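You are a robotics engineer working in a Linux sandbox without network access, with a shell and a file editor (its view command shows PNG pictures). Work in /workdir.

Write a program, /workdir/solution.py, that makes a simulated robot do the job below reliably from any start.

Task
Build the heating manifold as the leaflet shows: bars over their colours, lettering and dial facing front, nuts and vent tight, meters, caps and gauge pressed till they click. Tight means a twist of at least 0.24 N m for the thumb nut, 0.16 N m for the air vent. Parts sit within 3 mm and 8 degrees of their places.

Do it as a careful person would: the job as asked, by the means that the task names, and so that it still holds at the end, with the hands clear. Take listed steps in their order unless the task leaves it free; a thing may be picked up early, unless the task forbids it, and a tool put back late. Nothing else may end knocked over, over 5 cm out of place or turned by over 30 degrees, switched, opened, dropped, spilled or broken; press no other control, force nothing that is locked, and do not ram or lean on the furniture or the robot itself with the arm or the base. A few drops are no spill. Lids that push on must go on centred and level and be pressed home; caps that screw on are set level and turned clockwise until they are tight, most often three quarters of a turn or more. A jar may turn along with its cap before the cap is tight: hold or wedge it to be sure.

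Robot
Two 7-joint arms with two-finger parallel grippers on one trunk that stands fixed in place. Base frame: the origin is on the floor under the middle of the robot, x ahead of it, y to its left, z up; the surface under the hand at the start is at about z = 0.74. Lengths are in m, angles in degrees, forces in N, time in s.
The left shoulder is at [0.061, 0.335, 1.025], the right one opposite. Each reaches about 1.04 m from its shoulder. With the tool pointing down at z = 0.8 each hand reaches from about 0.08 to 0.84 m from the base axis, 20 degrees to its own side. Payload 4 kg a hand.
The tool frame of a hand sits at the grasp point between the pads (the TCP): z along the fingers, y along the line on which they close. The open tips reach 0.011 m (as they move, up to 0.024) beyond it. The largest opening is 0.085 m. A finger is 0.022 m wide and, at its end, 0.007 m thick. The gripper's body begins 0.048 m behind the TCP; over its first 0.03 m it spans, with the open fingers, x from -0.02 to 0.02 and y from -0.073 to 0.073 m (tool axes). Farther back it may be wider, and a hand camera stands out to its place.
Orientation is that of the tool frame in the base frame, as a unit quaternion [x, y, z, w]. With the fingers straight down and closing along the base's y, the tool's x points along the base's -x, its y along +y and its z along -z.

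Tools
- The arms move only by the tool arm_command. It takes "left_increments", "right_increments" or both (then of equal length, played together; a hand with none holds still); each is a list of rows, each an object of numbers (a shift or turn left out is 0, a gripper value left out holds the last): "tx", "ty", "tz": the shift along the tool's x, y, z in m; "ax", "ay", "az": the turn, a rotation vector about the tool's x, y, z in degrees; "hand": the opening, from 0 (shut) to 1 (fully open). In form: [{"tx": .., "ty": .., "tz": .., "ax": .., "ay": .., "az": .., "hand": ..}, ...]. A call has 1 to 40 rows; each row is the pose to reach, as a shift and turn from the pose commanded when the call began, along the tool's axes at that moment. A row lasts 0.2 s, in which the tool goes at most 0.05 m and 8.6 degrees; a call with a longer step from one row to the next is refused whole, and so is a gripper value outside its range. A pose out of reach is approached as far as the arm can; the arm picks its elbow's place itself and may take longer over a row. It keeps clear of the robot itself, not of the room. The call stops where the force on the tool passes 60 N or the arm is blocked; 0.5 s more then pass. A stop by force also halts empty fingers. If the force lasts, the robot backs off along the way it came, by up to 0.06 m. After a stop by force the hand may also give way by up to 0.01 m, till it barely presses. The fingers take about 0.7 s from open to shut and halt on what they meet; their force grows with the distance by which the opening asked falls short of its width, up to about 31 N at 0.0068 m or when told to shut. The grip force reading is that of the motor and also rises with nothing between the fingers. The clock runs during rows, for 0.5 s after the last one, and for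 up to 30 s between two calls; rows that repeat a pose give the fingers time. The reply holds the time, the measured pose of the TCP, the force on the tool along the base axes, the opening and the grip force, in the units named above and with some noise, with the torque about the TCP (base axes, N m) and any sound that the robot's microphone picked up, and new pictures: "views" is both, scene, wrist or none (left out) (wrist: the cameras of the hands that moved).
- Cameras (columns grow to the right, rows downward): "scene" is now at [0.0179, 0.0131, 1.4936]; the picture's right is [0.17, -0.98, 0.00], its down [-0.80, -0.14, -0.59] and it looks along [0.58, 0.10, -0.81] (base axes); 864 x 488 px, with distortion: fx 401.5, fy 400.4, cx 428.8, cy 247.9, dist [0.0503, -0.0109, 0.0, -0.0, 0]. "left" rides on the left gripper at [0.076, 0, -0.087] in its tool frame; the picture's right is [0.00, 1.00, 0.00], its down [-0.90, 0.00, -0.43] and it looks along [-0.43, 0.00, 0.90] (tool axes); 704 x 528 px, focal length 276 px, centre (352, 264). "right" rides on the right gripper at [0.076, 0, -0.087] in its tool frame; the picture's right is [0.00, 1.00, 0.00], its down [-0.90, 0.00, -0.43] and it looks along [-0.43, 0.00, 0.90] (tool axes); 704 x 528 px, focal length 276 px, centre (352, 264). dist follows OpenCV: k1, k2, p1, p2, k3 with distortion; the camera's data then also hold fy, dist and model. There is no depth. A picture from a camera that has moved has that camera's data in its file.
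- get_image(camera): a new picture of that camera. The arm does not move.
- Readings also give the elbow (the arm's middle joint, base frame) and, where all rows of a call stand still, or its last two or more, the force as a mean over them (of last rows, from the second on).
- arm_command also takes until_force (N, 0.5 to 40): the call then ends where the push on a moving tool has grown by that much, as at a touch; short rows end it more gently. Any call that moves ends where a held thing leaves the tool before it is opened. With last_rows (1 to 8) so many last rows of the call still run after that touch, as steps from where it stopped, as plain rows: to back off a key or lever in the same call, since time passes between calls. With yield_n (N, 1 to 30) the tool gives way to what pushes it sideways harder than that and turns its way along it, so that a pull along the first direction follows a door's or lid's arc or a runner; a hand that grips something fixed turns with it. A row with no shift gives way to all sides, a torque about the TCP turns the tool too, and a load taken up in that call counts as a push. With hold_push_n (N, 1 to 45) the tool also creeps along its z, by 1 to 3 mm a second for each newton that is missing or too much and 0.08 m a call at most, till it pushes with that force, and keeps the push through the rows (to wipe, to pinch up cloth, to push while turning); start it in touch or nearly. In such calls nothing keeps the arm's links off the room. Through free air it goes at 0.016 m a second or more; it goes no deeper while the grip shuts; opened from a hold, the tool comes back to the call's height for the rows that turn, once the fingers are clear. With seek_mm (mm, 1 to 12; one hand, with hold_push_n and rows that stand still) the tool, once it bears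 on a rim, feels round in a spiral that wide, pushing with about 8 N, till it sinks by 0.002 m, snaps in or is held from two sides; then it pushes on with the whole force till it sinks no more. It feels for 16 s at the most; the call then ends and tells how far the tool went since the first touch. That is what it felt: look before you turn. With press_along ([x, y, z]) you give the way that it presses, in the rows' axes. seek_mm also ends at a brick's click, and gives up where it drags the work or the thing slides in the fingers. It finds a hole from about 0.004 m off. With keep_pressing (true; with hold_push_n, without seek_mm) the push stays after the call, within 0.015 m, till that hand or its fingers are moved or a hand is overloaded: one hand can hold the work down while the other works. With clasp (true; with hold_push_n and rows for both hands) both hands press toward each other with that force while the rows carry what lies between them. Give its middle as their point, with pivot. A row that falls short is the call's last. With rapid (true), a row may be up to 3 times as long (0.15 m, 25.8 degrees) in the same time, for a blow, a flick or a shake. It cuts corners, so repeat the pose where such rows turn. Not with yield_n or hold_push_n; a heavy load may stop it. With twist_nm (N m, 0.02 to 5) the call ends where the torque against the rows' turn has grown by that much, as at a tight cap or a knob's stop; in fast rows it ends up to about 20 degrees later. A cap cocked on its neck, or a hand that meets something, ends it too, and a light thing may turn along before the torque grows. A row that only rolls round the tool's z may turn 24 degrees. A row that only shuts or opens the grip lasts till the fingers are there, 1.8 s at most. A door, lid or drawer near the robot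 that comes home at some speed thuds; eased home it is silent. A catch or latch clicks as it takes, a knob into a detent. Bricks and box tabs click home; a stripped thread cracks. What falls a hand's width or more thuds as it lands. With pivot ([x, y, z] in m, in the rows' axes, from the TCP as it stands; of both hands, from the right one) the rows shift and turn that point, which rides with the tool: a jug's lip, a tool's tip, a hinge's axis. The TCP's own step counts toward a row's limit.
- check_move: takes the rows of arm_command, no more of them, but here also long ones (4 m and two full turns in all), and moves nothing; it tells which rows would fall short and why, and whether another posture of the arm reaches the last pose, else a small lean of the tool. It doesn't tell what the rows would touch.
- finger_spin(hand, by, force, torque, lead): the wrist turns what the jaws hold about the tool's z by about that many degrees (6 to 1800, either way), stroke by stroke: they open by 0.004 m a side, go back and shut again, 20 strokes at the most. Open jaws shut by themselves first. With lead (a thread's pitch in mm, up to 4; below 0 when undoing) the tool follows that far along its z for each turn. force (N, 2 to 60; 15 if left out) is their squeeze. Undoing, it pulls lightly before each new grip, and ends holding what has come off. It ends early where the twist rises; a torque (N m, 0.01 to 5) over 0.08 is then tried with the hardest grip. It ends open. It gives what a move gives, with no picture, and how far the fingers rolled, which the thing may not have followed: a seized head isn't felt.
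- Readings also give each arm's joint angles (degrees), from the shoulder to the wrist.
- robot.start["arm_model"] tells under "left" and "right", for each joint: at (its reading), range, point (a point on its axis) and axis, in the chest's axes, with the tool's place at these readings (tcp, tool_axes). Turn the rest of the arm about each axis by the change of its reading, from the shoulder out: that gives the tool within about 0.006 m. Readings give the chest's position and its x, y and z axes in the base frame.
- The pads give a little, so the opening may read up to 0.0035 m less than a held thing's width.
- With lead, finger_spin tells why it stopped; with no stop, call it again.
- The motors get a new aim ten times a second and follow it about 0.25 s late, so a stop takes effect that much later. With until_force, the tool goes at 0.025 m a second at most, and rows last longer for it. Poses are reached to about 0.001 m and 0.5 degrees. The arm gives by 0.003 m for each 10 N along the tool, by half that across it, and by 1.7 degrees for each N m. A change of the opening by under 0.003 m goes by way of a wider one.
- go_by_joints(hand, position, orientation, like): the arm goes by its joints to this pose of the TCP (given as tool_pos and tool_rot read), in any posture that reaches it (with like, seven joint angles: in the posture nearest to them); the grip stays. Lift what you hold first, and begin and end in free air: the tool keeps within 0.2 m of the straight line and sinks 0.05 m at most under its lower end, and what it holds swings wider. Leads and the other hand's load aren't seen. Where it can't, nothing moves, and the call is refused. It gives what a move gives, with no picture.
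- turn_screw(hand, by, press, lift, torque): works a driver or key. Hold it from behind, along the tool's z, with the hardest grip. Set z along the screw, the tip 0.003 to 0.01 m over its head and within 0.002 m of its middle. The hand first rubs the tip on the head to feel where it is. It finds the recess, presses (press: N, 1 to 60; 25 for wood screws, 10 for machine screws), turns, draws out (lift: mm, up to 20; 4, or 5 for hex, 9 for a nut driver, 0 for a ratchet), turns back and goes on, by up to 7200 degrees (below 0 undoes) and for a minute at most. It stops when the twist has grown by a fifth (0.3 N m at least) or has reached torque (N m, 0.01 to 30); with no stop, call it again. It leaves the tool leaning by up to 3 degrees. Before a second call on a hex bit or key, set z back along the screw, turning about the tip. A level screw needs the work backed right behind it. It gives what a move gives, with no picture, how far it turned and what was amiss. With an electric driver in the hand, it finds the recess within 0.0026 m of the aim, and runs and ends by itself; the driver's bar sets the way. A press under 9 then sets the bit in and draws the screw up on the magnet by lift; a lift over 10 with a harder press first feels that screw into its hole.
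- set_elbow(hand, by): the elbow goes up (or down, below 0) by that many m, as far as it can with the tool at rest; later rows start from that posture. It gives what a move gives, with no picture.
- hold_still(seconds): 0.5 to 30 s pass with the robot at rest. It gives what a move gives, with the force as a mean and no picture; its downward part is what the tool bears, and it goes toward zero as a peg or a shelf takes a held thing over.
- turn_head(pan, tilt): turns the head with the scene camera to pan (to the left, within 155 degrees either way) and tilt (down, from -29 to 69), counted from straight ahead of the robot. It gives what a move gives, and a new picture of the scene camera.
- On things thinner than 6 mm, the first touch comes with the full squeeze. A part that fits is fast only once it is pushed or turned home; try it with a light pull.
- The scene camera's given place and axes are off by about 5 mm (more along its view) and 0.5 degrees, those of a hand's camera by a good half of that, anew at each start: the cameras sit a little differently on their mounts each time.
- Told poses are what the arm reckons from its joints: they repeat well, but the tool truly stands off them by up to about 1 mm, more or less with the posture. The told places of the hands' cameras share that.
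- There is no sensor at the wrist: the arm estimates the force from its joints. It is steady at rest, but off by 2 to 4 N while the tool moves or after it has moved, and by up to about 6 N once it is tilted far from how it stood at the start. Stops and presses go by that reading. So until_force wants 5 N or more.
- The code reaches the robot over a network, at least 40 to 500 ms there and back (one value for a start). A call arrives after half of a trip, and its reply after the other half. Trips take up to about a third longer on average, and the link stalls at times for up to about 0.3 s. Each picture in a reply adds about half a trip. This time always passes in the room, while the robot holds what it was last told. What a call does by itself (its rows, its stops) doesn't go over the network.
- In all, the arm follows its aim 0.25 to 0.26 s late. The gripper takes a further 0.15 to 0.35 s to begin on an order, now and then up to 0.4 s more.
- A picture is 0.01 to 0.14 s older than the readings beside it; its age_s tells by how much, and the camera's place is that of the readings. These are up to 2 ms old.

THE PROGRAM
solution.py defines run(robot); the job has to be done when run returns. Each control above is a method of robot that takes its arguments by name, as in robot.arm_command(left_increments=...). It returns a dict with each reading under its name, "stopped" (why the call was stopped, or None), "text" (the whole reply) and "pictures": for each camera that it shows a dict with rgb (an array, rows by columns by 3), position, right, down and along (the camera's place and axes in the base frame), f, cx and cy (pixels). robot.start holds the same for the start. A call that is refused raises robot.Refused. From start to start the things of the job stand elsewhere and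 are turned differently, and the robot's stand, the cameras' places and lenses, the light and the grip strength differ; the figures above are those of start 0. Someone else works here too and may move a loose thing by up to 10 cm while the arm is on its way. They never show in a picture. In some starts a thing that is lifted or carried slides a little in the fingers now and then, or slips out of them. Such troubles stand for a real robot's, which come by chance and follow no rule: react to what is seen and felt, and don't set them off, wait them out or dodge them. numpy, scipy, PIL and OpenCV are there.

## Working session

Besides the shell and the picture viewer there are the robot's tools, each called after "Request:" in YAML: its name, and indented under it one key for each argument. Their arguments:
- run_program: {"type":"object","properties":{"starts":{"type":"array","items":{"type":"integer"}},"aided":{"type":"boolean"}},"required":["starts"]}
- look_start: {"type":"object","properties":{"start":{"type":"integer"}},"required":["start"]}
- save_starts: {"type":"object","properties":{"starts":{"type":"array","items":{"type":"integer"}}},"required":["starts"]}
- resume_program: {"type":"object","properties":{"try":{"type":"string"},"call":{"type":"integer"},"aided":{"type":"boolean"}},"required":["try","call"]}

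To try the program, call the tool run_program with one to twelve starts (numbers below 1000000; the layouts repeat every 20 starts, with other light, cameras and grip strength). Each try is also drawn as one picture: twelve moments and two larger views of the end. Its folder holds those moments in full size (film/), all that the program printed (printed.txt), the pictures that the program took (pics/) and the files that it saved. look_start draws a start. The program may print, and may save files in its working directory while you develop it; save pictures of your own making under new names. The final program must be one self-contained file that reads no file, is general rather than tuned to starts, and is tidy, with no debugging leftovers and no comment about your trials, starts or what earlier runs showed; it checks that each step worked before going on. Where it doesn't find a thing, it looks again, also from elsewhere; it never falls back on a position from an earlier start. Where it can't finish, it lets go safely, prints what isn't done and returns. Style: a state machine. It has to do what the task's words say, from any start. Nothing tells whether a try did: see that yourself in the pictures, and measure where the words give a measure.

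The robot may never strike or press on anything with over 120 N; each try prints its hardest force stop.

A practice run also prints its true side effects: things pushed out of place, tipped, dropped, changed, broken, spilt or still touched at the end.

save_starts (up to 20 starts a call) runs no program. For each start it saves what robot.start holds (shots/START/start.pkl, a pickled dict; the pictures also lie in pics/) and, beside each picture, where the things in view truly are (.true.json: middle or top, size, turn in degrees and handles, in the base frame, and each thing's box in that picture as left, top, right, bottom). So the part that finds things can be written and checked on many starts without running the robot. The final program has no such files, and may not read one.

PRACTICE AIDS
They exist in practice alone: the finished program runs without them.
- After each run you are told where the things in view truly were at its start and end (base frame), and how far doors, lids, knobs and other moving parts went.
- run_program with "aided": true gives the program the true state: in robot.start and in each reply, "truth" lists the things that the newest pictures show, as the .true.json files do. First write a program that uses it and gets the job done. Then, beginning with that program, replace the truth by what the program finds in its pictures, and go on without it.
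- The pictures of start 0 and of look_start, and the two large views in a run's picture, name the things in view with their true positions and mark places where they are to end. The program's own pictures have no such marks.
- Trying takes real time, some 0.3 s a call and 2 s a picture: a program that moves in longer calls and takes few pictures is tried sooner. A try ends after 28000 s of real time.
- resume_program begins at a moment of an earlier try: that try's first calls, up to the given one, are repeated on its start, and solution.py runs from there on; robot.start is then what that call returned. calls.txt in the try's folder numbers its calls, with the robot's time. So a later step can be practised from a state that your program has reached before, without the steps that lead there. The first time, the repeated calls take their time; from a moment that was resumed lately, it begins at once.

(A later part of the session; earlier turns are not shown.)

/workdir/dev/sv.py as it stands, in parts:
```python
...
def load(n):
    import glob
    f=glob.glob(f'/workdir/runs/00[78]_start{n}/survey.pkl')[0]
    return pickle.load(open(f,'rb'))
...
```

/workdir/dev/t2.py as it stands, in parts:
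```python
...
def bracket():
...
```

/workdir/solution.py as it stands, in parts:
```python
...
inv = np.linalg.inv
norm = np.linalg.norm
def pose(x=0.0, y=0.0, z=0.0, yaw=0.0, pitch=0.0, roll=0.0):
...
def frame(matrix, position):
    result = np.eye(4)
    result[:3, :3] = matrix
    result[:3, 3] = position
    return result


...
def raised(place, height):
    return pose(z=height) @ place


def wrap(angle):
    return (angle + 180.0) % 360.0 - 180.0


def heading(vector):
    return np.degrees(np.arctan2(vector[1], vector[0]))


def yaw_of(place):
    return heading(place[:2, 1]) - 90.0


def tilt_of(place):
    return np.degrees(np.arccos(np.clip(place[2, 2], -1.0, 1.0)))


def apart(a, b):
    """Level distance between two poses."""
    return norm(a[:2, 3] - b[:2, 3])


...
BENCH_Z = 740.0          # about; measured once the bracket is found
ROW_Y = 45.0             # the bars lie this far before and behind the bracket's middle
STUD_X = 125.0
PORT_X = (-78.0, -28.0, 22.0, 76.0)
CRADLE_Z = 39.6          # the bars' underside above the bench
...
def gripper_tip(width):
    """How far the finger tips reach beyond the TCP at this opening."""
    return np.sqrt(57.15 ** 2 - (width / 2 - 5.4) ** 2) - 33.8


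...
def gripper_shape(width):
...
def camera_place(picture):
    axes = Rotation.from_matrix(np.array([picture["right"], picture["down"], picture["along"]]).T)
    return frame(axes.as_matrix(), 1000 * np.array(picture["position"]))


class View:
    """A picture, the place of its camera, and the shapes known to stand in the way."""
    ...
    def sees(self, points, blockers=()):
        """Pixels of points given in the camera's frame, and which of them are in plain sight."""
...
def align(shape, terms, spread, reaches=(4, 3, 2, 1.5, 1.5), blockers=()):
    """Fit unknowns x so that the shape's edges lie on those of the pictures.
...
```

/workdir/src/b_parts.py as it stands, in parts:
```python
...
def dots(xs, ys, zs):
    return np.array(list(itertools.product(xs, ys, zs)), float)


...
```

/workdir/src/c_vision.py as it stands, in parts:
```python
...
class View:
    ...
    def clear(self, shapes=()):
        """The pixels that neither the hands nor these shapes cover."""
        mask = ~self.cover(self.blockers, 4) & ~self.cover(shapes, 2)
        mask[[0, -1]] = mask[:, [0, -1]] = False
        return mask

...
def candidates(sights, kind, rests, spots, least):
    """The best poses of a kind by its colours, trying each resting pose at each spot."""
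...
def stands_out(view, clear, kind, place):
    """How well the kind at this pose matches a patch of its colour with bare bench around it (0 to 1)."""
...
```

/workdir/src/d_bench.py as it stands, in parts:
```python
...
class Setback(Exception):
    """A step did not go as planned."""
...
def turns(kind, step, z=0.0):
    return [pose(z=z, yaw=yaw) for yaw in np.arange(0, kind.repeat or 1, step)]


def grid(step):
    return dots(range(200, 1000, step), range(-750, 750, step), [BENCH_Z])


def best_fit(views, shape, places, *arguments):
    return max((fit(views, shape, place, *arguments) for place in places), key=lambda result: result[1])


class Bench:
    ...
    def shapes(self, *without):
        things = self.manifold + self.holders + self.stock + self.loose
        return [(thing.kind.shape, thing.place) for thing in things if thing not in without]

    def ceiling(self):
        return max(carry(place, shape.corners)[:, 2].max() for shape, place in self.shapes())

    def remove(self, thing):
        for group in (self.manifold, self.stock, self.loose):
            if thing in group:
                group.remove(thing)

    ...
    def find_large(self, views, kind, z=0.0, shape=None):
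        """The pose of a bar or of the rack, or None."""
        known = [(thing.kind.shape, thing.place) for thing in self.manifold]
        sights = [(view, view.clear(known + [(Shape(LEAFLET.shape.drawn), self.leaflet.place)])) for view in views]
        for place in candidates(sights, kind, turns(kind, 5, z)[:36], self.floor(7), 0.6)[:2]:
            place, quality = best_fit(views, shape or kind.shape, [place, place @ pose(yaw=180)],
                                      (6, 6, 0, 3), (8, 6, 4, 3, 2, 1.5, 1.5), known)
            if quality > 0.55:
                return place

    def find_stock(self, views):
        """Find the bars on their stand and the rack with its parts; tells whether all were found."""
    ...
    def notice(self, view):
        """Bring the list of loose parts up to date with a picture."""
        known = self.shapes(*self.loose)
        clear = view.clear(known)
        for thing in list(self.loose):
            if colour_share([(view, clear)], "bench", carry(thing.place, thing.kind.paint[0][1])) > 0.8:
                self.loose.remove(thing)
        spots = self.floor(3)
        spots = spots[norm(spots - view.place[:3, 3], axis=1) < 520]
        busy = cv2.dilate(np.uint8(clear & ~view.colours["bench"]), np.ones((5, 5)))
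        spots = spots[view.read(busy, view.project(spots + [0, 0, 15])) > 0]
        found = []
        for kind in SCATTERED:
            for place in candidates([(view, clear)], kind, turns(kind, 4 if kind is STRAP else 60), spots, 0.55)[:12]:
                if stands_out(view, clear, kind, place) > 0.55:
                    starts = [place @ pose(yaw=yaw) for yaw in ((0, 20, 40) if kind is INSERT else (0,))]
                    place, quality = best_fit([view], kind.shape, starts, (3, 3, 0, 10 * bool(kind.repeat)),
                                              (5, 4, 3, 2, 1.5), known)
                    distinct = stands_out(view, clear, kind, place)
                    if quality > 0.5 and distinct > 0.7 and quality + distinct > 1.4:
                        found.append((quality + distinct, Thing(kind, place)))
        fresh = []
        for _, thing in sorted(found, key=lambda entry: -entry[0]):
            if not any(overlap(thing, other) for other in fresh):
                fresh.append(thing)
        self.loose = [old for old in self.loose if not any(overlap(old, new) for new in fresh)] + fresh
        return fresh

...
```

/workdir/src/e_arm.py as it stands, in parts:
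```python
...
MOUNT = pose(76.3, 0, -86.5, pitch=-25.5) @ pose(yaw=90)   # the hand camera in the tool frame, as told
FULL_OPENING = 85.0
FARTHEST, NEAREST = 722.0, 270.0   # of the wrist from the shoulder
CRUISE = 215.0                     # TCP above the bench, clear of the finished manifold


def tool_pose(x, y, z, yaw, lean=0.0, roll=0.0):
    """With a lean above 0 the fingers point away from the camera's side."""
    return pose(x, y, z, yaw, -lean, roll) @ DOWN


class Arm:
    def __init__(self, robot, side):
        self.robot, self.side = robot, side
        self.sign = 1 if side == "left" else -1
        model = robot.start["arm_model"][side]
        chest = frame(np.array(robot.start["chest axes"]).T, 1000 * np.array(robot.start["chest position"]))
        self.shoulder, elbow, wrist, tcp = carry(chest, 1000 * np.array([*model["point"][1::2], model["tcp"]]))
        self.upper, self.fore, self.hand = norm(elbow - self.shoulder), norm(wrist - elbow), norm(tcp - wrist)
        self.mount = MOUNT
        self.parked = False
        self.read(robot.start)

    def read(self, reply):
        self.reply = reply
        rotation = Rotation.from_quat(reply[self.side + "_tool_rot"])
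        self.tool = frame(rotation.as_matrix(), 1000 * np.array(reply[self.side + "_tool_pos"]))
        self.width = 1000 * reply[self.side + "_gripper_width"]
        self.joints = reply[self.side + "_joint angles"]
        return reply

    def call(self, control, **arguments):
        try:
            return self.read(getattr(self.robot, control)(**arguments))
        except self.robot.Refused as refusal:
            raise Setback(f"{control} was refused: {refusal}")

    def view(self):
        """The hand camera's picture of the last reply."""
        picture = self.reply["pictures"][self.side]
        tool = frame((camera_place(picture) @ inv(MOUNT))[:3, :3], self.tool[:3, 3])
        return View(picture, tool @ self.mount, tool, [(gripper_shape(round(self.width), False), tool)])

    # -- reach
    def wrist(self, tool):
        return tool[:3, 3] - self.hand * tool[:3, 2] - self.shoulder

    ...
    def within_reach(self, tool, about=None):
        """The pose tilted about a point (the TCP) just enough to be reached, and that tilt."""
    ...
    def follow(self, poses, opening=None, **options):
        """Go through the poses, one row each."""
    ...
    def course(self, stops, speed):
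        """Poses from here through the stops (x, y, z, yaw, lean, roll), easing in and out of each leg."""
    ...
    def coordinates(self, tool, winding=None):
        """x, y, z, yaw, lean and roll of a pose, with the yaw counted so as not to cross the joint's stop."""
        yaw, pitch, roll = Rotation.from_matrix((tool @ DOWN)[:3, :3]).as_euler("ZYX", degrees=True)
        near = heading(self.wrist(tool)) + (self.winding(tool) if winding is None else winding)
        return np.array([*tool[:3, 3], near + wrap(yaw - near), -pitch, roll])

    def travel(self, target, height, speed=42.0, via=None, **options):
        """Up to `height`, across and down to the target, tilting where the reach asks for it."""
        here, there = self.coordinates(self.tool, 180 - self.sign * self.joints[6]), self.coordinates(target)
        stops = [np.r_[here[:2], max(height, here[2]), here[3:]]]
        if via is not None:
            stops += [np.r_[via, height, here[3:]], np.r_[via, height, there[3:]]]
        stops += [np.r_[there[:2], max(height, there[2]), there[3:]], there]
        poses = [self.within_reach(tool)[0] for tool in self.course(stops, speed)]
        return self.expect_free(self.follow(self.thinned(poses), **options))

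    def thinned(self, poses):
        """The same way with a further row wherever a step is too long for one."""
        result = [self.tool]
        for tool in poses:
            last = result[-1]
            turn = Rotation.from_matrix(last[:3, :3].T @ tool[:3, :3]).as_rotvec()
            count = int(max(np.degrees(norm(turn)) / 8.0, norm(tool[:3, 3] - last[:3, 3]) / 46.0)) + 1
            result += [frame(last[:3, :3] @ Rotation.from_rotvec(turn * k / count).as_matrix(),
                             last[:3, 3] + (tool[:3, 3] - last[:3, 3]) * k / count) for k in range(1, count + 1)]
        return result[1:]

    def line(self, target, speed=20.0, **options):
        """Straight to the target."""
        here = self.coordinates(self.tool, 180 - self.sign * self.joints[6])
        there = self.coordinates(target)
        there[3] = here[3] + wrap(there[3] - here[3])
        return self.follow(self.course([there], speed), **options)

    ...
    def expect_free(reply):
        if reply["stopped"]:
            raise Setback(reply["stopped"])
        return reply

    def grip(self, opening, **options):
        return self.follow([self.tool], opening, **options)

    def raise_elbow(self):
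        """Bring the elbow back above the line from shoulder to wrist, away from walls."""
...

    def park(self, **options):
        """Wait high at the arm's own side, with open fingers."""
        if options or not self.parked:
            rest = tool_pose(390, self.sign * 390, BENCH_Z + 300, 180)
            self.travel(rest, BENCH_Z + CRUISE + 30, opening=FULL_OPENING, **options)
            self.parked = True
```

View /workdir/dev/a.png

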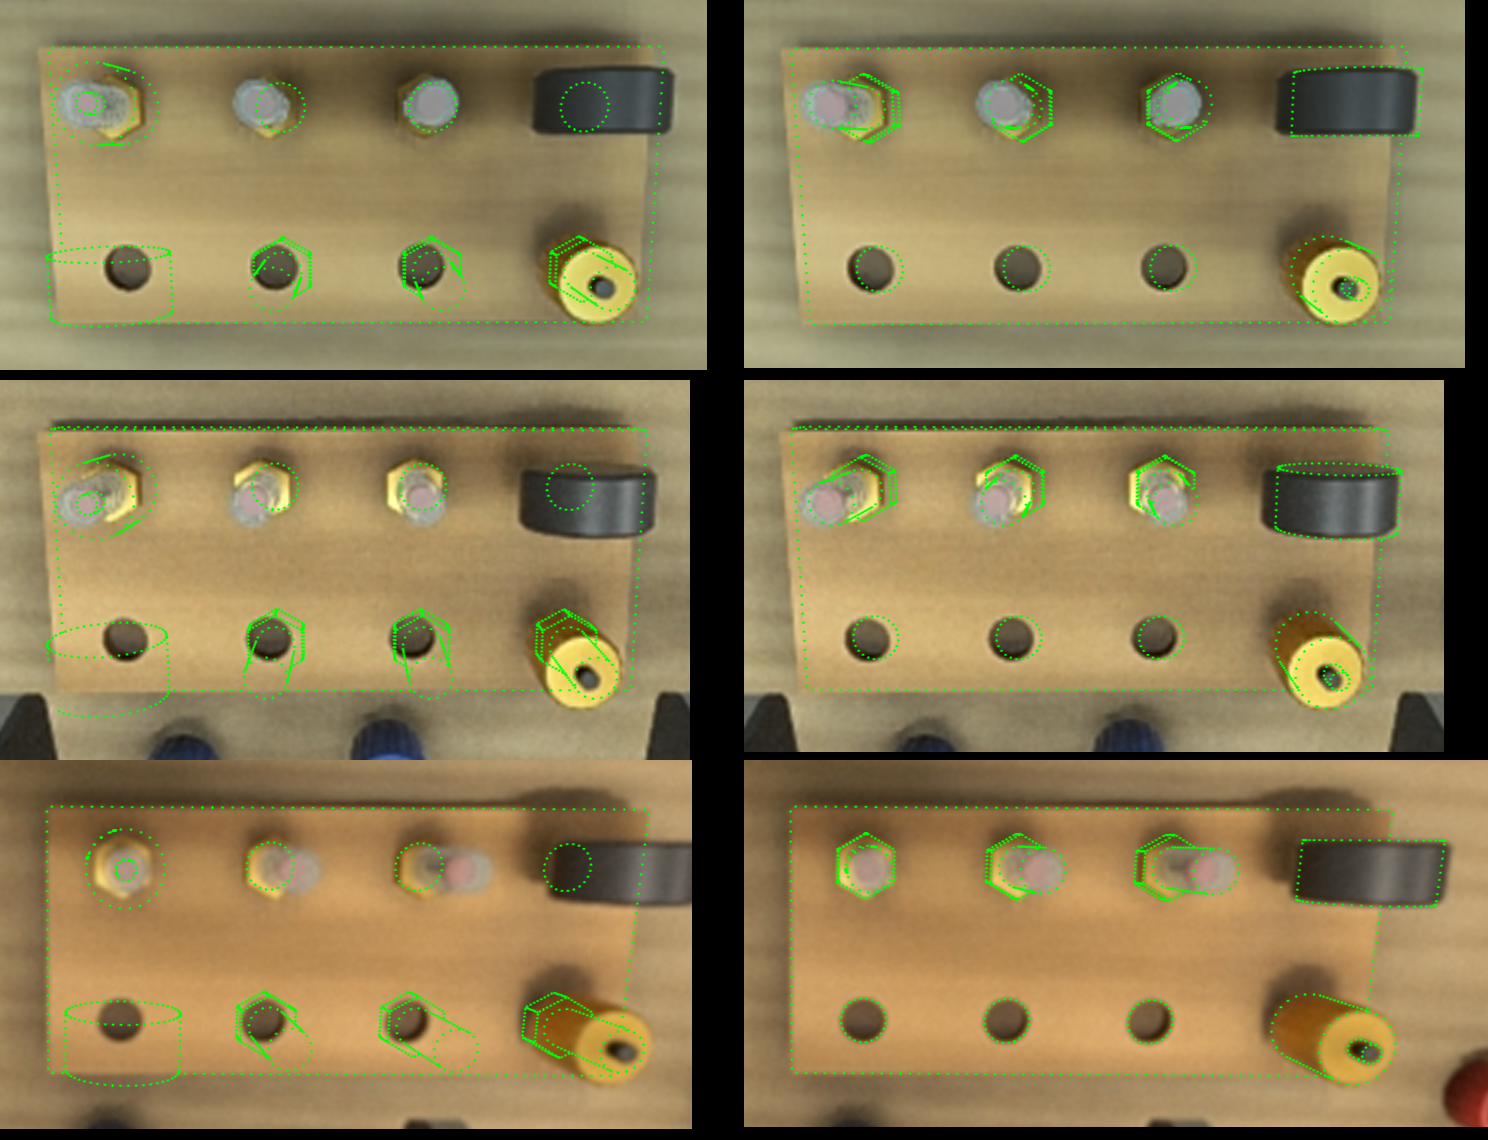

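```bash
cd /workdir && python3 - <<'E'
s=open('src/d_bench.py').read()
s=s.replace('''            place, quality = best_fit(views, shape or kind.shape, [place, place @ pose(yaw=180)],''','''            nearest = min(views, key=lambda view: apart(view.place, place))
            place, quality = best_fit([nearest], shape or kind.shape, [place, place @ pose(yaw=180)],''')
s=s.replace('''                if stands_out(view, clear, kind, place) > 0.55:
''','''                whole = view.sees(carry(inv(view.place) @ place, kind.shape.corners))[1].mean() > 0.9
                if whole and stands_out(view, clear, kind, place) > 0.55:
''')
open('src/d_bench.py','w').write(s)

s=open('src/e_arm.py').read()
s=s.replace('''CRUISE = 215.0                     # TCP above the bench, clear of the finished manifold
''','')
s=s.replace('''        self.mount = MOUNT
        self.parked = False
''','''        self.mount, self.bench_tint, self.bench_z = MOUNT, None, BENCH_Z
        self.parked = False
''')
s=s.replace('''        return View(picture, tool @ self.mount, tool, [(gripper_shape(round(self.width), False), tool)])
''','''        view = View(picture, tool @ self.mount, [(gripper_shape(round(self.width), False), tool)], self.bench_tint)
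        self.bench_tint = view.bench_tint
        return view
''')
old=s[s.index('    def travel('):s.index('    def thinned(')]
new='''    def travel(self, target, height, depth=1000.0, speed=42.0, **options):
        """Up to `height`, across and down to the target; it turns and crosses no deeper in than x = `depth`."""
        here, there = self.coordinates(self.tool, 180 - self.sign * self.joints[6]), self.coordinates(target)
        start, end = (np.r_[stop[:2], max(height, stop[2]), stop[3:]] for stop in (here, there))
        stops = [start] + [np.r_[min(depth, stop[0]), stop[1:]] for stop in (start, end)] + [end, there]
        poses = [self.within_reach(tool)[0] for tool in self.course(stops, speed)]
        self.expect_free(self.follow(self.thinned(poses), **options))
        if norm((self.tool - poses[-1])[:3, 3]) > 5 or tilt_of(inv(self.tool) @ poses[-1]) > 3:
            raise Setback(f"the {self.side} arm fell short of its goal")

'''
s=s.replace(old,new)
s=s[:s.index('    def park(')]+'''    def park(self, middle=0.0):
        """Wait high at the arm's own side, with open fingers."""
        if not self.parked:
            self.travel(tool_pose(350, middle + self.sign * 400, BENCH_Z + 330, 180), BENCH_Z + 250, 700,
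                        opening=FULL_OPENING)
            self.parked = True


'''
open('src/e_arm.py','w').write(s)
E
cat > src/f_plan.py <<'E'
# ----------------------------------------------------------------------------
# The leaflet's steps, and choosing an arm and a grip for each
# ----------------------------------------------------------------------------

@dataclass(eq=False)
class Job:
    name: str
    kind: Kind
    base: "Job"             # whose part carries this one; None for the bracket
    seat: np.ndarray        # in the frame of that part
    entry: float            # it may first touch this far above its seat
    clicks: bool = False
    twist: float = 0.0      # N m to which it is screwed tight
    thing: Thing = None     # the part, once it is in place


def leaflet_jobs():
    red = Job("red bar", RED_BAR, None, pose(0, -ROW_Y, CRADLE_Z), 22)
    blue = Job("blue bar", BLUE_BAR, None, pose(0, ROW_Y, CRADLE_Z), 22)
    studs, ports = list(enumerate((-STUD_X, STUD_X), 1)), list(enumerate(PORT_X[:3], 1))
    return [red, blue,
            *(Job(f"strap {n}", STRAP, None, pose(x, 0, 66, 90), 27) for n, x in studs),
            *(Job(f"thumb nut {n}", NUT, None, pose(x, 0, 81.7), 17, twist=0.34) for n, x in studs),
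            *(Job(f"insert {n}", INSERT, blue, pose(x, 0, 31, 30), 13) for n, x in ports),
            *(Job(f"cap {n}", CAP, blue, pose(x, 0, 32), 30, clicks=True) for n, x in ports),
            Job("air vent", VENT, blue, pose(PORT_X[3], 0, 32), 13, twist=0.24),
            *(Job(f"meter {n}", METER, red, pose(x, 0, 32, 30), 13, clicks=True) for n, x in ports),
            *(Job(f"collar {n}", COLLAR, red, pose(x, 0, 32), 60) for n, x in ports),
            Job("gauge", GAUGE, red, pose(PORT_X[3], 0, 32), 13, clicks=True)]


@dataclass(eq=False)
class Plan:
    cost: float
    arm: Arm
    grip: np.ndarray        # the tool in the part's frame
    turn: float = 0.0       # of the part about its own axis at its goal


SLACK = 14.0                # the fingers open this much wider than the part


def grip_pose(kind, yaw, lean):
    """The tool's pose in the part's frame; it leans about the line on which the fingers close."""
    inset, slant = 4.0, np.radians(abs(lean))
    pinch = kind.tip + 11 * np.sin(slant) + inset * np.cos(slant)
    return tool_pose(0, 0, pinch, yaw, lean) @ pose(z=inset - gripper_tip(kind.width))


def squeezed(held, grip):
    """The pose in the tool's frame that a part takes as the fingers centre and square it."""
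    pinch = np.array([0, 0, carry(grip, [0, 0, 19])[2]])
    turn = Rotation.align_vectors([[0, 1, 0]], [held[:3, :3] @ grip[:3, 1]])[0].as_matrix() @ held[:3, :3]
    return frame(turn, carry(held, pinch) * [1, 0, 1] - turn @ pinch)


def posture_cost(arm, tool, rise, most_tilt):
    """How awkward a pose is for an arm that must also reach `rise` higher; infinite if it cannot."""
    winding, across = arm.winding(tool), max(0.0, -arm.sign * tool[1, 3])
    if not 35 <= winding <= 325 or across > 270 or norm(arm.wrist(tool)) < NEAREST:
        return np.inf
    tilt = arm.within_reach(raised(tool, rise))[1] / most_tilt
    return np.inf if tilt > 1 else 20 * tilt + 80 * tilt ** 2 + ((winding - 180) / 60) ** 2 + (across / 100) ** 2


def crowding_cost(bench, kind, tool, *without):
    gaps = bench.gaps(gripper_shape(round(kind.width + SLACK)), tool, *without)
    return np.inf if gaps.min() < 1 else 0.5 * (np.maximum(9 - gaps, 0) ** 2).sum()


def plan_move(bench, arms, thing, goal, entry, leans=(0, 10, 20, 30)):
    """The best arm and grip to take a thing and set it down at the goal, or None."""
    kind = thing.kind

    @lru_cache(maxsize=None)
    def crowding(at_goal, yaw, lean):
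        return crowding_cost(bench, kind, (goal if at_goal else thing.place) @ grip_pose(kind, yaw, lean), thing)

    @lru_cache(maxsize=None)
    def cost(arm, at_goal, yaw, lean):
        place, rise, most_tilt = (goal, entry, 3.5) if at_goal else (thing.place, 15, 8)
        posture = posture_cost(arm, place @ grip_pose(kind, yaw, lean), rise, most_tilt)
        return posture + crowding(at_goal, yaw, lean) if posture < best.cost else np.inf

    best = Plan(np.inf, None, None)
    for slant in leans:
        for lean, arm, yaw in itertools.product({slant, -slant}, arms, kind.grips):
            first = 0.06 * slant ** 2
            if first < best.cost and (first := first + cost(arm, False, yaw, lean)) < best.cost:
                for turn in range(0, 360, int(kind.repeat) or 15):
                    total = first + cost(arm, True, (yaw + turn) % 360, lean)
                    if total < best.cost:
                        best = Plan(total, arm, grip_pose(kind, yaw, lean), turn)
    return best if best.arm else None


E
cat > src/g_machine.py <<'E'
# ----------------------------------------------------------------------------
# The state machine. Each state is a method that returns the next one.
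# ----------------------------------------------------------------------------

class Builder:
    def __init__(self, robot):
        self.robot = robot
        self.arms = [Arm(robot, side) for side in ("left", "right")]
        self.jobs = leaflet_jobs()
        self.bench = self.job = self.arm = self.thing = self.plan = self.held = None

    def run(self, state):
        while state:
            try:
                state = state()
            except Setback as setback:
                print(f"setback: {setback}")
                state = None

    # -- helpers

    def use(self, arm):
        for other in self.arms:
            if other is not arm:
                other.park(self.bench.leaflet.place[1, 3])
        self.arm = arm

    def travel(self, target, **options):
        """Move the working arm over everything on the bench."""
        hanging, reach = gripper_tip(self.arm.width), 0.0
        if self.held is not None:
            hanging = carry(self.held, self.thing.kind.shape.corners)[:, 2].max()
            reach = self.thing.kind.shape.radius
        depth = self.bench.leaflet.place[0, 3] - 20 - 0.7 * reach
        self.arm.travel(target, self.bench.ceiling() + hanging + 25, depth, **options)

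    def picture(self, target, **options):
        self.travel(target, views="wrist", **options)
        return self.arm.view()

    def lookouts(self, arm):
        foot = self.bench.leaflet.place
        return [foot @ tool_pose(x, arm.sign * 320, 300, 180, lean) for x, lean in ((-400, 0), (-150, -8))]

    def seat_of(self, job):
        return (job.base.thing if job.base else self.bench.bracket).place @ job.seat

    # -- getting to know the bench

    def survey(self):
        for arm in self.arms:
            arm.park()
            arm.raise_elbow()
        for pan, tilt in ((0, 52), (15, 45), (-15, 58)):
            picture = self.robot.turn_head(pan=pan, tilt=tilt)["pictures"]["scene"]
            view = View(picture, camera_place(picture), [(gripper_shape(85), arm.tool) for arm in self.arms])
            sights = [(view, view.clear())]
            leaflets = candidates(sights, LEAFLET, [pose()], grid(5), 0.7)
            brackets = candidates(sights, BRACKET, turns(BRACKET, 5), grid(8), 0.65)
            if leaflets and brackets:
                self.bench = Bench(leaflets[0], brackets[0])
                return self.calibrate
        raise Setback("the bracket or the leaflet is not in sight")

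    def calibrate(self):
        """Look round with each hand, and learn from the bracket just where its camera sits."""
        bench, overviews, all_views = self.bench, [], []
        for arm in self.arms[::-1]:
            self.use(arm)
            views = [self.picture(tool) for tool in self.lookouts(arm)]
            middle = bench.bracket.place[:3, 3]
            for winding, lean in ((180, -20), (110, 20), (50, 0), (260, 15)):
                tool = tool_pose(*middle, heading(middle - arm.shoulder) + winding, lean) @ pose(20 * (lean < 0), 0, -185)
                views.append(self.picture(tool))
            nearby = candidates([(view, view.clear()) for view in views[2:]], BRACKET,
                                [bench.bracket.place @ pose(yaw=yaw) for yaw in np.arange(-6, 6.1, 1.5)],
                                dots(range(-42, 43, 3), range(-42, 43, 3), [0]), 0.6)
            if not nearby:
                raise Setback("the bracket is not where it was seen")
            terms = [(view, lambda x, view=view: inv(view.place @ pose(*x[:6])) @ nearby[0] @ pose(*x[6:]))
                     for view in views]
            x, quality = align(BRACKET.shape, terms, (3, 3, 4, 0.15, 0.15, 0.15, 10, 10, 3, 2),
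                               (16, 12, 12, 8, 8, 6, 4, 3, 2, 1.5, 1.5))
            if quality < 0.5:
                raise Setback(f"the {arm.side} camera could not be set true")
            arm.mount = arm.mount @ pose(*x[:6])
            bench.bracket.place = nearby[0] @ pose(*x[6:])
            arm.bench_z, bench.bracket.place[2, 3] = bench.bracket.place[2, 3], BENCH_Z
            for view in views:
                view.place = view.place @ pose(*x[:6])
            overviews.append(views[1])
            all_views = views[2:] + all_views + views[:2]
        leaflets = candidates([(view, view.clear()) for view in overviews], LEAFLET, [bench.leaflet.place],
                              dots(range(-44, 45, 2), range(-44, 45, 2), [0]), 0.6)
        if leaflets:
            bench.leaflet.place = fit(overviews, LEAFLET.shape, leaflets[0], (5, 5))[0]
        if not bench.find_stock(overviews):
            raise Setback("the bars or the rack are not in sight")
        for view in all_views:
            bench.notice(view)
        return self.choose

    # -- one part after the other

    def choose(self):
        self.job = next((job for job in self.jobs if not job.thing), None)
        if not self.job:
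            return self.finish
        job, bench = self.job, self.bench
        things = [thing for thing in bench.stock + bench.loose if thing.kind is job.kind]
        if not things:
            raise Setback(f"no {job.kind.name} is known")
        self.thing = min(things, key=lambda thing: apart(thing.place, self.seat_of(job)))
        self.plan = plan_move(bench, self.arms, self.thing, self.seat_of(job), job.entry)
        if not self.plan:
            raise Setback("no plan")
        return self.approach

    def approach(self):
        self.use(self.plan.arm)
        arm, bench, kind = self.arm, self.bench, self.thing.kind
        expected = self.thing.place
        top = kind.shape.corners[:, 2].max()
        view = self.picture(raised(expected @ self.plan.grip, top - kind.tip + 25), opening=FULL_OPENING)
        if self.thing in bench.loose:
            fresh = [thing for thing in bench.notice(view) if thing.kind is kind and apart(thing.place, expected) < 20]
            if not fresh:
                raise Setback("not there")
            self.thing = fresh[0]
            turn = wrap(yaw_of(expected) - yaw_of(self.thing.place))
            self.thing.place = self.thing.place @ pose(yaw=kind.repeat * round(turn / kind.repeat) if kind.repeat else turn)
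        place, quality = fit([view], kind.shape, raised(self.thing.place, arm.bench_z - BENCH_Z),
                             (3, 3, 0, 3 * bool(kind.repeat)), (8, 6, 4, 3, 2, 1.5, 1.5), bench.shapes(self.thing))
        self.quality = quality
        if quality < 0.35:
            raise Setback("not there")
        self.thing.place = place
        return self.grasp

    def grasp(self):
        arm, thing, kind = self.arm, self.thing, self.thing.kind
        tool = thing.place @ self.plan.grip
        tool = arm.within_reach(raised(tool, 15), carry(raised(tool, 15), [0, 0, 15]))[0]
        tool = raised(tool, -15)
        top = kind.shape.corners[:, 2].max()
        arm.expect_free(arm.line(arm.within_reach(raised(tool, top - kind.tip + 4))[0], opening=kind.width + SLACK))
        arm.expect_free(arm.line(tool, 6, until_force=12))
        arm.grip(0, views="wrist")
        if abs(arm.width + 1.5 - kind.width) > 3.5:
            raise Setback(f"the grip is {arm.width:.1f} wide")
        self.held = squeezed(inv(arm.tool) @ thing.place, self.plan.grip)
        self.bench.remove(thing)
        arm.expect_free(arm.line(raised(arm.tool, 22), 8))
        return self.carry

    def carry(self):
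        arm, job, bench, kind = self.arm, self.job, self.bench, self.thing.kind
        goal = self.seat_of(job) @ pose(yaw=self.plan.turn)
        view = self.picture(raised(goal @ inv(self.held), job.entry + 22))
        base = job.base.thing if job.base else bench.bracket
        load = (kind.shape, arm.tool @ self.held)
        place, quality = fit([view], base.kind.shape, base.place, (2, 2, 1, 0.5), (8, 6, 4, 3, 2, 1.5, 1.5),
                             bench.shapes(base) + [load])
        self.quality = quality
        if quality < 0.35:
            raise Setback("the manifold is not where it was")
        change = place @ inv(base.place)
        for thing in bench.manifold:
            thing.place = change @ thing.place
        return self.seat

    def seat(self):
        arm, job = self.arm, self.job
        tool = self.seat_of(job) @ pose(yaw=self.plan.turn) @ inv(self.held)
        arm.expect_free(arm.line(raised(tool, job.entry + 3), 10))
        arm.line(raised(tool, -2), 5, until_force=8)
        self.goal = tool
        return self.fasten

    def fasten(self):
        arm, job = self.arm, self.job
        if arm.tool[2, 3] - self.goal[2, 3] > 2.5 or job.clicks:
            arm.follow([arm.tool] * 5, hold_push_n=25 if job.clicks else 12, seek_mm=4,
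                       press_along=(-arm.tool[2, :3]).tolist())
        if job.twist:
            arm.call("finger_spin", hand=arm.side, by=1800, force=20, torque=job.twist, lead=1.25)
        return self.release

    def release(self):
        arm, job, kind = self.arm, self.job, self.thing.kind
        arm.grip(kind.width + SLACK)
        self.held = None
        job.thing = self.thing
        job.thing.place = self.seat_of(job) @ pose(yaw=self.plan.turn)
        top = kind.shape.corners[:, 2].max()
        arm.expect_free(arm.line(arm.within_reach(raised(arm.tool, max(top, job.entry) - kind.tip + 8))[0], 10))
        arm.line(arm.within_reach(raised(arm.tool, 20))[0], opening=FULL_OPENING, views="wrist")
        self.bench.manifold.append(job.thing)
        return self.choose

    def finish(self):
        for arm in self.arms:
            arm.park(self.bench.leaflet.place[1, 3])


def run(robot):
    builder = Builder(robot)
    builder.run(builder.survey)
E
cat > dev/tail.py <<'E'


# ---- development harness
import pickle, os, time, io, traceback
CFG = dict(__CFG__)
class Proxy:
    def __init__(s, robot, n): s._r, s.n, s.start, s.Refused, s.last = robot, n, robot.start, robot.Refused, None
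    def __getattr__(s, name):
        f = getattr(s._r, name)
        def g(**k):
            s.n += 1
            try: r = f(**k)
            except s._r.Refused as e:
                LOG(f'   #{s.n} {name} REFUSED {e}'); raise
            s.last = r
            side = k.get('hand') or ('left' if 'left_increments' in k else 'right')
            opt = {a: (np.round(b, 2).tolist() if isinstance(b, (list, float)) else b) for a, b in k.items() if 'increments' not in a and a not in ('hand', 'position', 'orientation', 'like')}
            rows = k.get(side + '_increments')
            extra = [l for l in r['text'].split('\n') if l.split(':')[0] not in r and l.strip() and not l.startswith(('time_s', 'stopped'))]
            other = {a: b for a, b in r.items() if not a.startswith(('left_', 'right_', 'chest', 'head', 'time_s', 'text', 'pictures', 'truth', 'stopped'))}
            if side + '_tool_pos' in r:
                LOG(f"   #{s.n} t{r['time_s']:.0f} {name[:6]} {side[0]} n{len(rows or [])} {opt} -> {np.round(1000*np.array(r[side+'_tool_pos']),1).tolist()} w{1000*r[side+'_gripper_width']:.1f} F{r[side+'_ft_force']} j7 {r[side+'_joint angles'][6]:.0f} {r['stopped'] or ''} {other or ''} {extra or ''}")
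            return r
        return g
_LOGF = []
def LOG(*a):
    if not _LOGF: _LOGF.append(open('log.txt', 'w'))
    print(*a, file=_LOGF[0], flush=True)
_print = print
def print(*a):
    _print(*a); LOG('>>', *a)
def xyz(T): return np.round(np.r_[T[:3, 3], wrap(yaw_of(T)), tilt_of(T)], 1).tolist()
KINDS = {k: v for k, v in list(globals().items()) if isinstance(v, Kind)}
class Pk(pickle.Pickler):
    def persistent_id(s, o):
        if isinstance(o, Proxy): return 'robot'
        if isinstance(o, Kind): return next(k for k, v in KINDS.items() if v is o)
        if isinstance(o, dict) and 'pictures' in o: return 'reply'
    def reducer_override(s, o):
        if isinstance(o, type) and globals().get(o.__name__) is o and o.__name__ in ('Builder', 'Arm', 'Bench', 'Thing', 'Job', 'Plan', 'View', 'Shape', 'Prism'):
            return eval, (f"__import__('builtins')._G['{o.__name__}']",)
        return NotImplemented
def unpk(path, robot):
    import builtins; builtins._G = globals()
    class U(pickle.Unpickler):
        def persistent_load(s, i): return robot if i == 'robot' else None if i == 'reply' else KINDS[i]
    return U(open(path, 'rb')).load()
def wrap_state(name):
    f = getattr(Builder, name)
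    def g(self, *a):
        os.makedirs('ck', exist_ok=True)
        with open(f'ck/{self.robot.n:04d}_{name}.pk', 'wb') as o: Pk(o).dump(self)
        t = time.process_time(); LOG(f'[{self.robot.n}] {name} {self.job.name if self.job else ""}')
        r = f(self, *a)
        if name == 'choose' and self.job and self.plan: LOG('     plan', self.job.name, self.plan.arm.side, round(self.plan.cost, 1), 'thing', xyz(self.thing.place), 'lean', round(self.plan.arm.coordinates(self.plan.grip)[4]), 'cpu', round(time.process_time() - t, 1))
        if name == 'calibrate':
            for t in self.bench.manifold + self.bench.holders + self.bench.stock + self.bench.loose + [self.bench.leaflet]: LOG('     ', t.kind.name, xyz(t.place))
        return r
    g.__name__ = name
    setattr(Builder, name, g)
for _n in STATES if 'STATES' in globals() else [n for n, f in vars(Builder).items() if callable(f) and f.__code__.co_argcount == 1 and not n.startswith('_') and n not in CFG.get('nostate', ())]: wrap_state(_n)
_fit = fit
def fit(views, shape, place, *a, **k):
    r = _fit(views, shape, place, *a, **k)
    import sys as _s
    fr = _s._getframe(1)
    if 'self' in fr.f_locals and isinstance(fr.f_locals['self'], Builder): LOG('     fit', fr.f_code.co_name, 'd', xyz(inv(place) @ r[0]), 'at', xyz(r[0])[:3], 'q%.2f' % r[1])
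    return r
__HOOK__
def run(robot):
    try:
        if CFG.get('ck'):
            n = int(os.path.basename(CFG['ck'])[:4]); p = Proxy(robot, n); b = unpk(CFG['ck'], p)
            state = getattr(b, CFG.get('state') or os.path.basename(CFG['ck'])[5:-3])
            fresh = leaflet_jobs()
            for j, k in zip(b.jobs, fresh):
                for a, v in vars(k).items():
                    if a not in ('base', 'thing') and (a not in vars(j) or a in CFG.get('refresh', ('seat', 'entry', 'clicks', 'twist'))): setattr(j, a, v)
            for arm in b.arms:
                arm.reply = robot.start
        else:
            p = Proxy(robot, 0); b = Builder(p); state = b.survey
        b.run(state)
    except StopIteration: pass
    except Exception:
        print(traceback.format_exc())
E
cat > dev/mk.py <<'E'
"""mk.py [final] [ck=path] [state=name] [hook=file]"""
import sys,glob
src=''.join(open(f).read() for f in sorted(glob.glob('/workdir/src/[a-z]_*.py')))
if 'final' not in sys.argv:
    cfg=dict(a.split('=',1) for a in sys.argv[1:])
    if 'ck' in cfg: cfg['ck']=sorted(glob.glob('/workdir/runs/'+cfg['ck']+'*'))[0]; print(cfg['ck'])
    hook=open('/workdir/dev/'+cfg['hook']).read() if 'hook' in cfg else ''
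    src+=open('/workdir/dev/tail.py').read().replace('__CFG__',repr(cfg)).replace('__HOOK__',hook)
open('/workdir/solution.py','w').write(src); compile(src,'s','exec')
E
python3 dev/t8.py 7 14 12 | cut -c1-200; python3 dev/mk.py && python3 -c "
import sys; sys.path.insert(0,'/workdir'); import solution"
```

```text
7 True 2.3 6.2 ['1.2/-0', '1.0/-0'] [ 749.74 -265.28  740.    -90.06]
     strap 1.1/0 | thumb nut 0.9 | insert 0.4/-3 0.6/-0 0.3/2 | cap 2.3 0.1 0.6 | collar 2.9 0.5 0.3
14 True 2.2 4.0 ['1.9/-0', '2.1/-0'] [ 699.8  -264.58  740.    -89.92]
     strap 1.1/-1 1.3/-1 | thumb nut 0.9 | insert 0.2/-6 0.5/-13 | cap 1.6 @607,-285 @601,-193 | collar 1.2 0.5
12 True 2.2 4.3 ['0.2/0', '0.3/0'] [ 729.1  -338.12  740.    -88.46]
     strap 1.3/-0 1.0/0 | thumb nut 0.4 0.8 | insert 0.3/-1 0.1/-3 0.8/6 | cap 0.4 0.7 | collar 0.6 0.5
```

Request:
run_program:
  starts: [0]
  aided: true

```text
start 0: the program crashed; ended at 0 s after 0 calls; force stops 0; side effects: none; picture: runs/009_start0/film.png
truly, at the start (base frame, m): manifold bracket middle [0.616, 0.057, 0.789], turned -87.0 degrees; red manifold bar middle [0.738, 0.44, 0.78], turned -97.0 degrees; blue manifold bar middle [0.666, 0.449, 0.78], turned -97.0 degrees; clamp strap middle [0.464, 0.347, 0.748], turned 85.0 degrees; clamp strap middle [0.363, 0.064, 0.748], turned -169.0 degrees; red lock collar middle [0.482, 0.123, 0.752], turned 165.0 degrees; valve insert middle [0.438, -0.07, 0.755], turned 133.0 degrees; red lock collar middle [0.493, -0.203, 0.752], turned -5.0 degrees; valve insert middle [0.809, -0.411, 0.755], turned -171.0 degrees; red lock collar middle [0.826, -0.283, 0.752], turned -145.0 degrees; valve insert middle [0.638, -0.136, 0.755], turned -61.0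 degrees; thumb nut middle [0.437, 0.448, 0.749], turned -100.0 degrees; thumb nut middle [0.545, 0.473, 0.749], turned -97.0 degrees; flow meter middle [0.735, -0.2, 0.775], turned -93.0 degrees; blue valve cap middle [0.561, -0.182, 0.759], turned 29.0 degrees; flow meter middle [0.732, -0.26, 0.775], turned -93.0 degrees
truly, at the end (base frame, m): manifold bracket middle [0.616, 0.057, 0.789], turned -87.0 degrees; red manifold bar middle [0.738, 0.44, 0.78], turned -97.0 degrees; blue manifold bar middle [0.666, 0.449, 0.78], turned -97.0 degrees; clamp strap middle [0.464, 0.347, 0.748], turned 85.0 degrees; clamp strap middle [0.363, 0.064, 0.748], turned -169.0 degrees; red lock collar middle [0.482, 0.123, 0.752], turned 165.0 degrees; valve insert middle [0.438, -0.07, 0.755], turned 133.0 degrees; red lock collar middle [0.493, -0.203, 0.752], turned -5.0 degrees; valve insert middle [0.809, -0.411, 0.755], turned -171.0 degrees; red lock collar middle [0.826, -0.283, 0.752], turned -145.0 degrees; valve insert middle [0.638, -0.136, 0.755], turned -61.0 degrees; thumb nut middle [0.437, 0.448, 0.749], turned -100.0 degrees; thumb nut middle [0.545, 0.473, 0.749], turned -97.0 degrees; flow meter middle [0.735, -0.2, 0.775], turned -93.0 degrees; blue valve cap middle [0.561, -0.182, 0.759], turned 29.0 degrees; flow meter middle [0.732, -0.26, 0.775], turned -93.0 degrees
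Traceback (most recent call last):
  File "solution.py", line 1149, in run
    b.run(state)
    ~~~~~^^^^^^^
  File "solution.py", line 873, in run
    state = state()
  File "solution.py", line 1119, in g
    t = time.process_time(); LOG(f'[{self.robot.n}] {name} {self.job.name if self.job else ""}')
                             ~~~^^^^^^^^^^^^^^^^^^^^^^^^^^^^^^^^^^^^^^^^^^^^^^^^^^^^^^^^^^^^^^^^
  File "solution.py", line 1094, in LOG
    print(*a, file=_LOGF[0], flush=True)
    ~~~~~^^^^^^^^^^^^^^^^^^^^^^^^^^^^^^^
TypeError: print() got an unexpected keyword argument 'file'

Traceback (most recent call last):
  File "solution.py", line 1149, in run
    b.run(state)
    ~~~~~^^^^^^^
  File "solution.py", line 873, in run
    state = state()
  File "solution.py", line 1119, in g
    t = time.process_time(); LOG(f'[{self.robot.n}] {name} {self.job.name if self.job else ""}')
                             ~~~^^^^^^^^^^^^^^^^^^^^^^^^^^^^^^^^^^^^^^^^^^^^^^^^^^^^^^^^^^^^^^^^
  File "solution.py", line 1094, in LOG
    print(*a, file=_LOGF[0], flush=True)
    ~~~~~^^^^^^^^^^^^^^^^^^^^^^^^^^^^^^^
TypeError: print() got an unexpected keyword argument 'file'

During handling of the above exception, another exception occurred:

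Traceback (most recent call last):
  File "solution.py", line 1152, in run
    print(traceback.format_exc())
    ~~~~~^^^^^^^^^^^^^^^^^^^^^^^^
  File "solution.py", line 1097, in print
    _print(*a); LOG('>>', *a)
                ~~~^^^^^^^^^^
  File "solution.py", line 1094, in LOG
    print(*a, file=_LOGF[0], flush=True)
    ~~~~~^^^^^^^^^^^^^^^^^^^^^^^^^^^^^^^
TypeError: print() got an unexpected keyword argument 'file'
```

```bash
cd /workdir && sed -i 's/    print(\*a, file=_LOGF\[0\], flush=True)/    _print(*a, file=_LOGF[0], flush=True)/' dev/tail.py && python3 dev/mk.py && wc -l src/*
```

```text
  166 src/a_geom.py
  132 src/b_parts.py
  177 src/c_vision.py
  119 src/d_bench.py
  168 src/e_arm.py
   96 src/f_plan.py
  208 src/g_machine.py
 1066 total
```

Request:
run_program:
  starts: [0]
  aided: true

```text
start 0: the program ran to its end; ended at 385 s after 98 calls; force stops 0; side effects: mf insert is still touched; picture: runs/010_start0/film.png
truly, at the start (base frame, m): manifold bracket middle [0.616, 0.057, 0.789], turned -87.0 degrees; red manifold bar middle [0.738, 0.44, 0.78], turned -97.0 degrees; blue manifold bar middle [0.666, 0.449, 0.78], turned -97.0 degrees; clamp strap middle [0.464, 0.347, 0.748], turned 85.0 degrees; clamp strap middle [0.363, 0.064, 0.748], turned -169.0 degrees; red lock collar middle [0.482, 0.123, 0.752], turned 165.0 degrees; valve insert middle [0.438, -0.07, 0.755], turned 133.0 degrees; red lock collar middle [0.493, -0.203, 0.752], turned -5.0 degrees; valve insert middle [0.809, -0.411, 0.755], turned -171.0 degrees; red lock collar middle [0.826, -0.283, 0.752], turned -145.0 degrees; valve insert middle [0.638, -0.136, 0.755], turned -61.0 degrees; thumb nut middle [0.437, 0.448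, 0.749], turned -100.0 degrees; thumb nut middle [0.545, 0.473, 0.749], turned -97.0 degrees; flow meter middle [0.735, -0.2, 0.775], turned -93.0 degrees; blue valve cap middle [0.561, -0.182, 0.759], turned 29.0 degrees; flow meter middle [0.732, -0.26, 0.775], turned -93.0 degrees
truly, at the end (base frame, m): manifold bracket middle [0.616, 0.057, 0.789], turned -87.0 degrees; red manifold bar middle [0.571, 0.053, 0.794], turned -87.0 degrees; blue manifold bar middle [0.661, 0.059, 0.794], turned -87.0 degrees; clamp strap middle [0.61, 0.181, 0.814], turned 93.0 degrees; clamp strap middle [0.623, -0.068, 0.814], turned 93.0 degrees; red lock collar middle [0.482, 0.123, 0.752], turned 165.0 degrees; valve insert middle [0.438, -0.07, 0.755], turned 133.0 degrees; red lock collar middle [0.493, -0.203, 0.752], turned -5.0 degrees; valve insert middle [0.809, -0.411, 0.755], turned -171.0 degrees; red lock collar middle [0.826, -0.283, 0.752], turned -145.0 degrees; valve insert middle [0.638, -0.136, 0.755], turned -61.0 degrees; thumb nut middle [0.622, -0.068, 0.835], turned 52.0 degrees; thumb nut middle [0.609, 0.181, 0.835], turned 46.0 degrees; flow meter middle [0.735, -0.2, 0.775], turned -93.0 degrees; blue valve cap middle [0.561, -0.182, 0.759], turned 29.0 degrees; flow meter middle [0.732, -0.26, 0.775], turned -93.0 degrees
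setback: the grip is 22.8 wide
```

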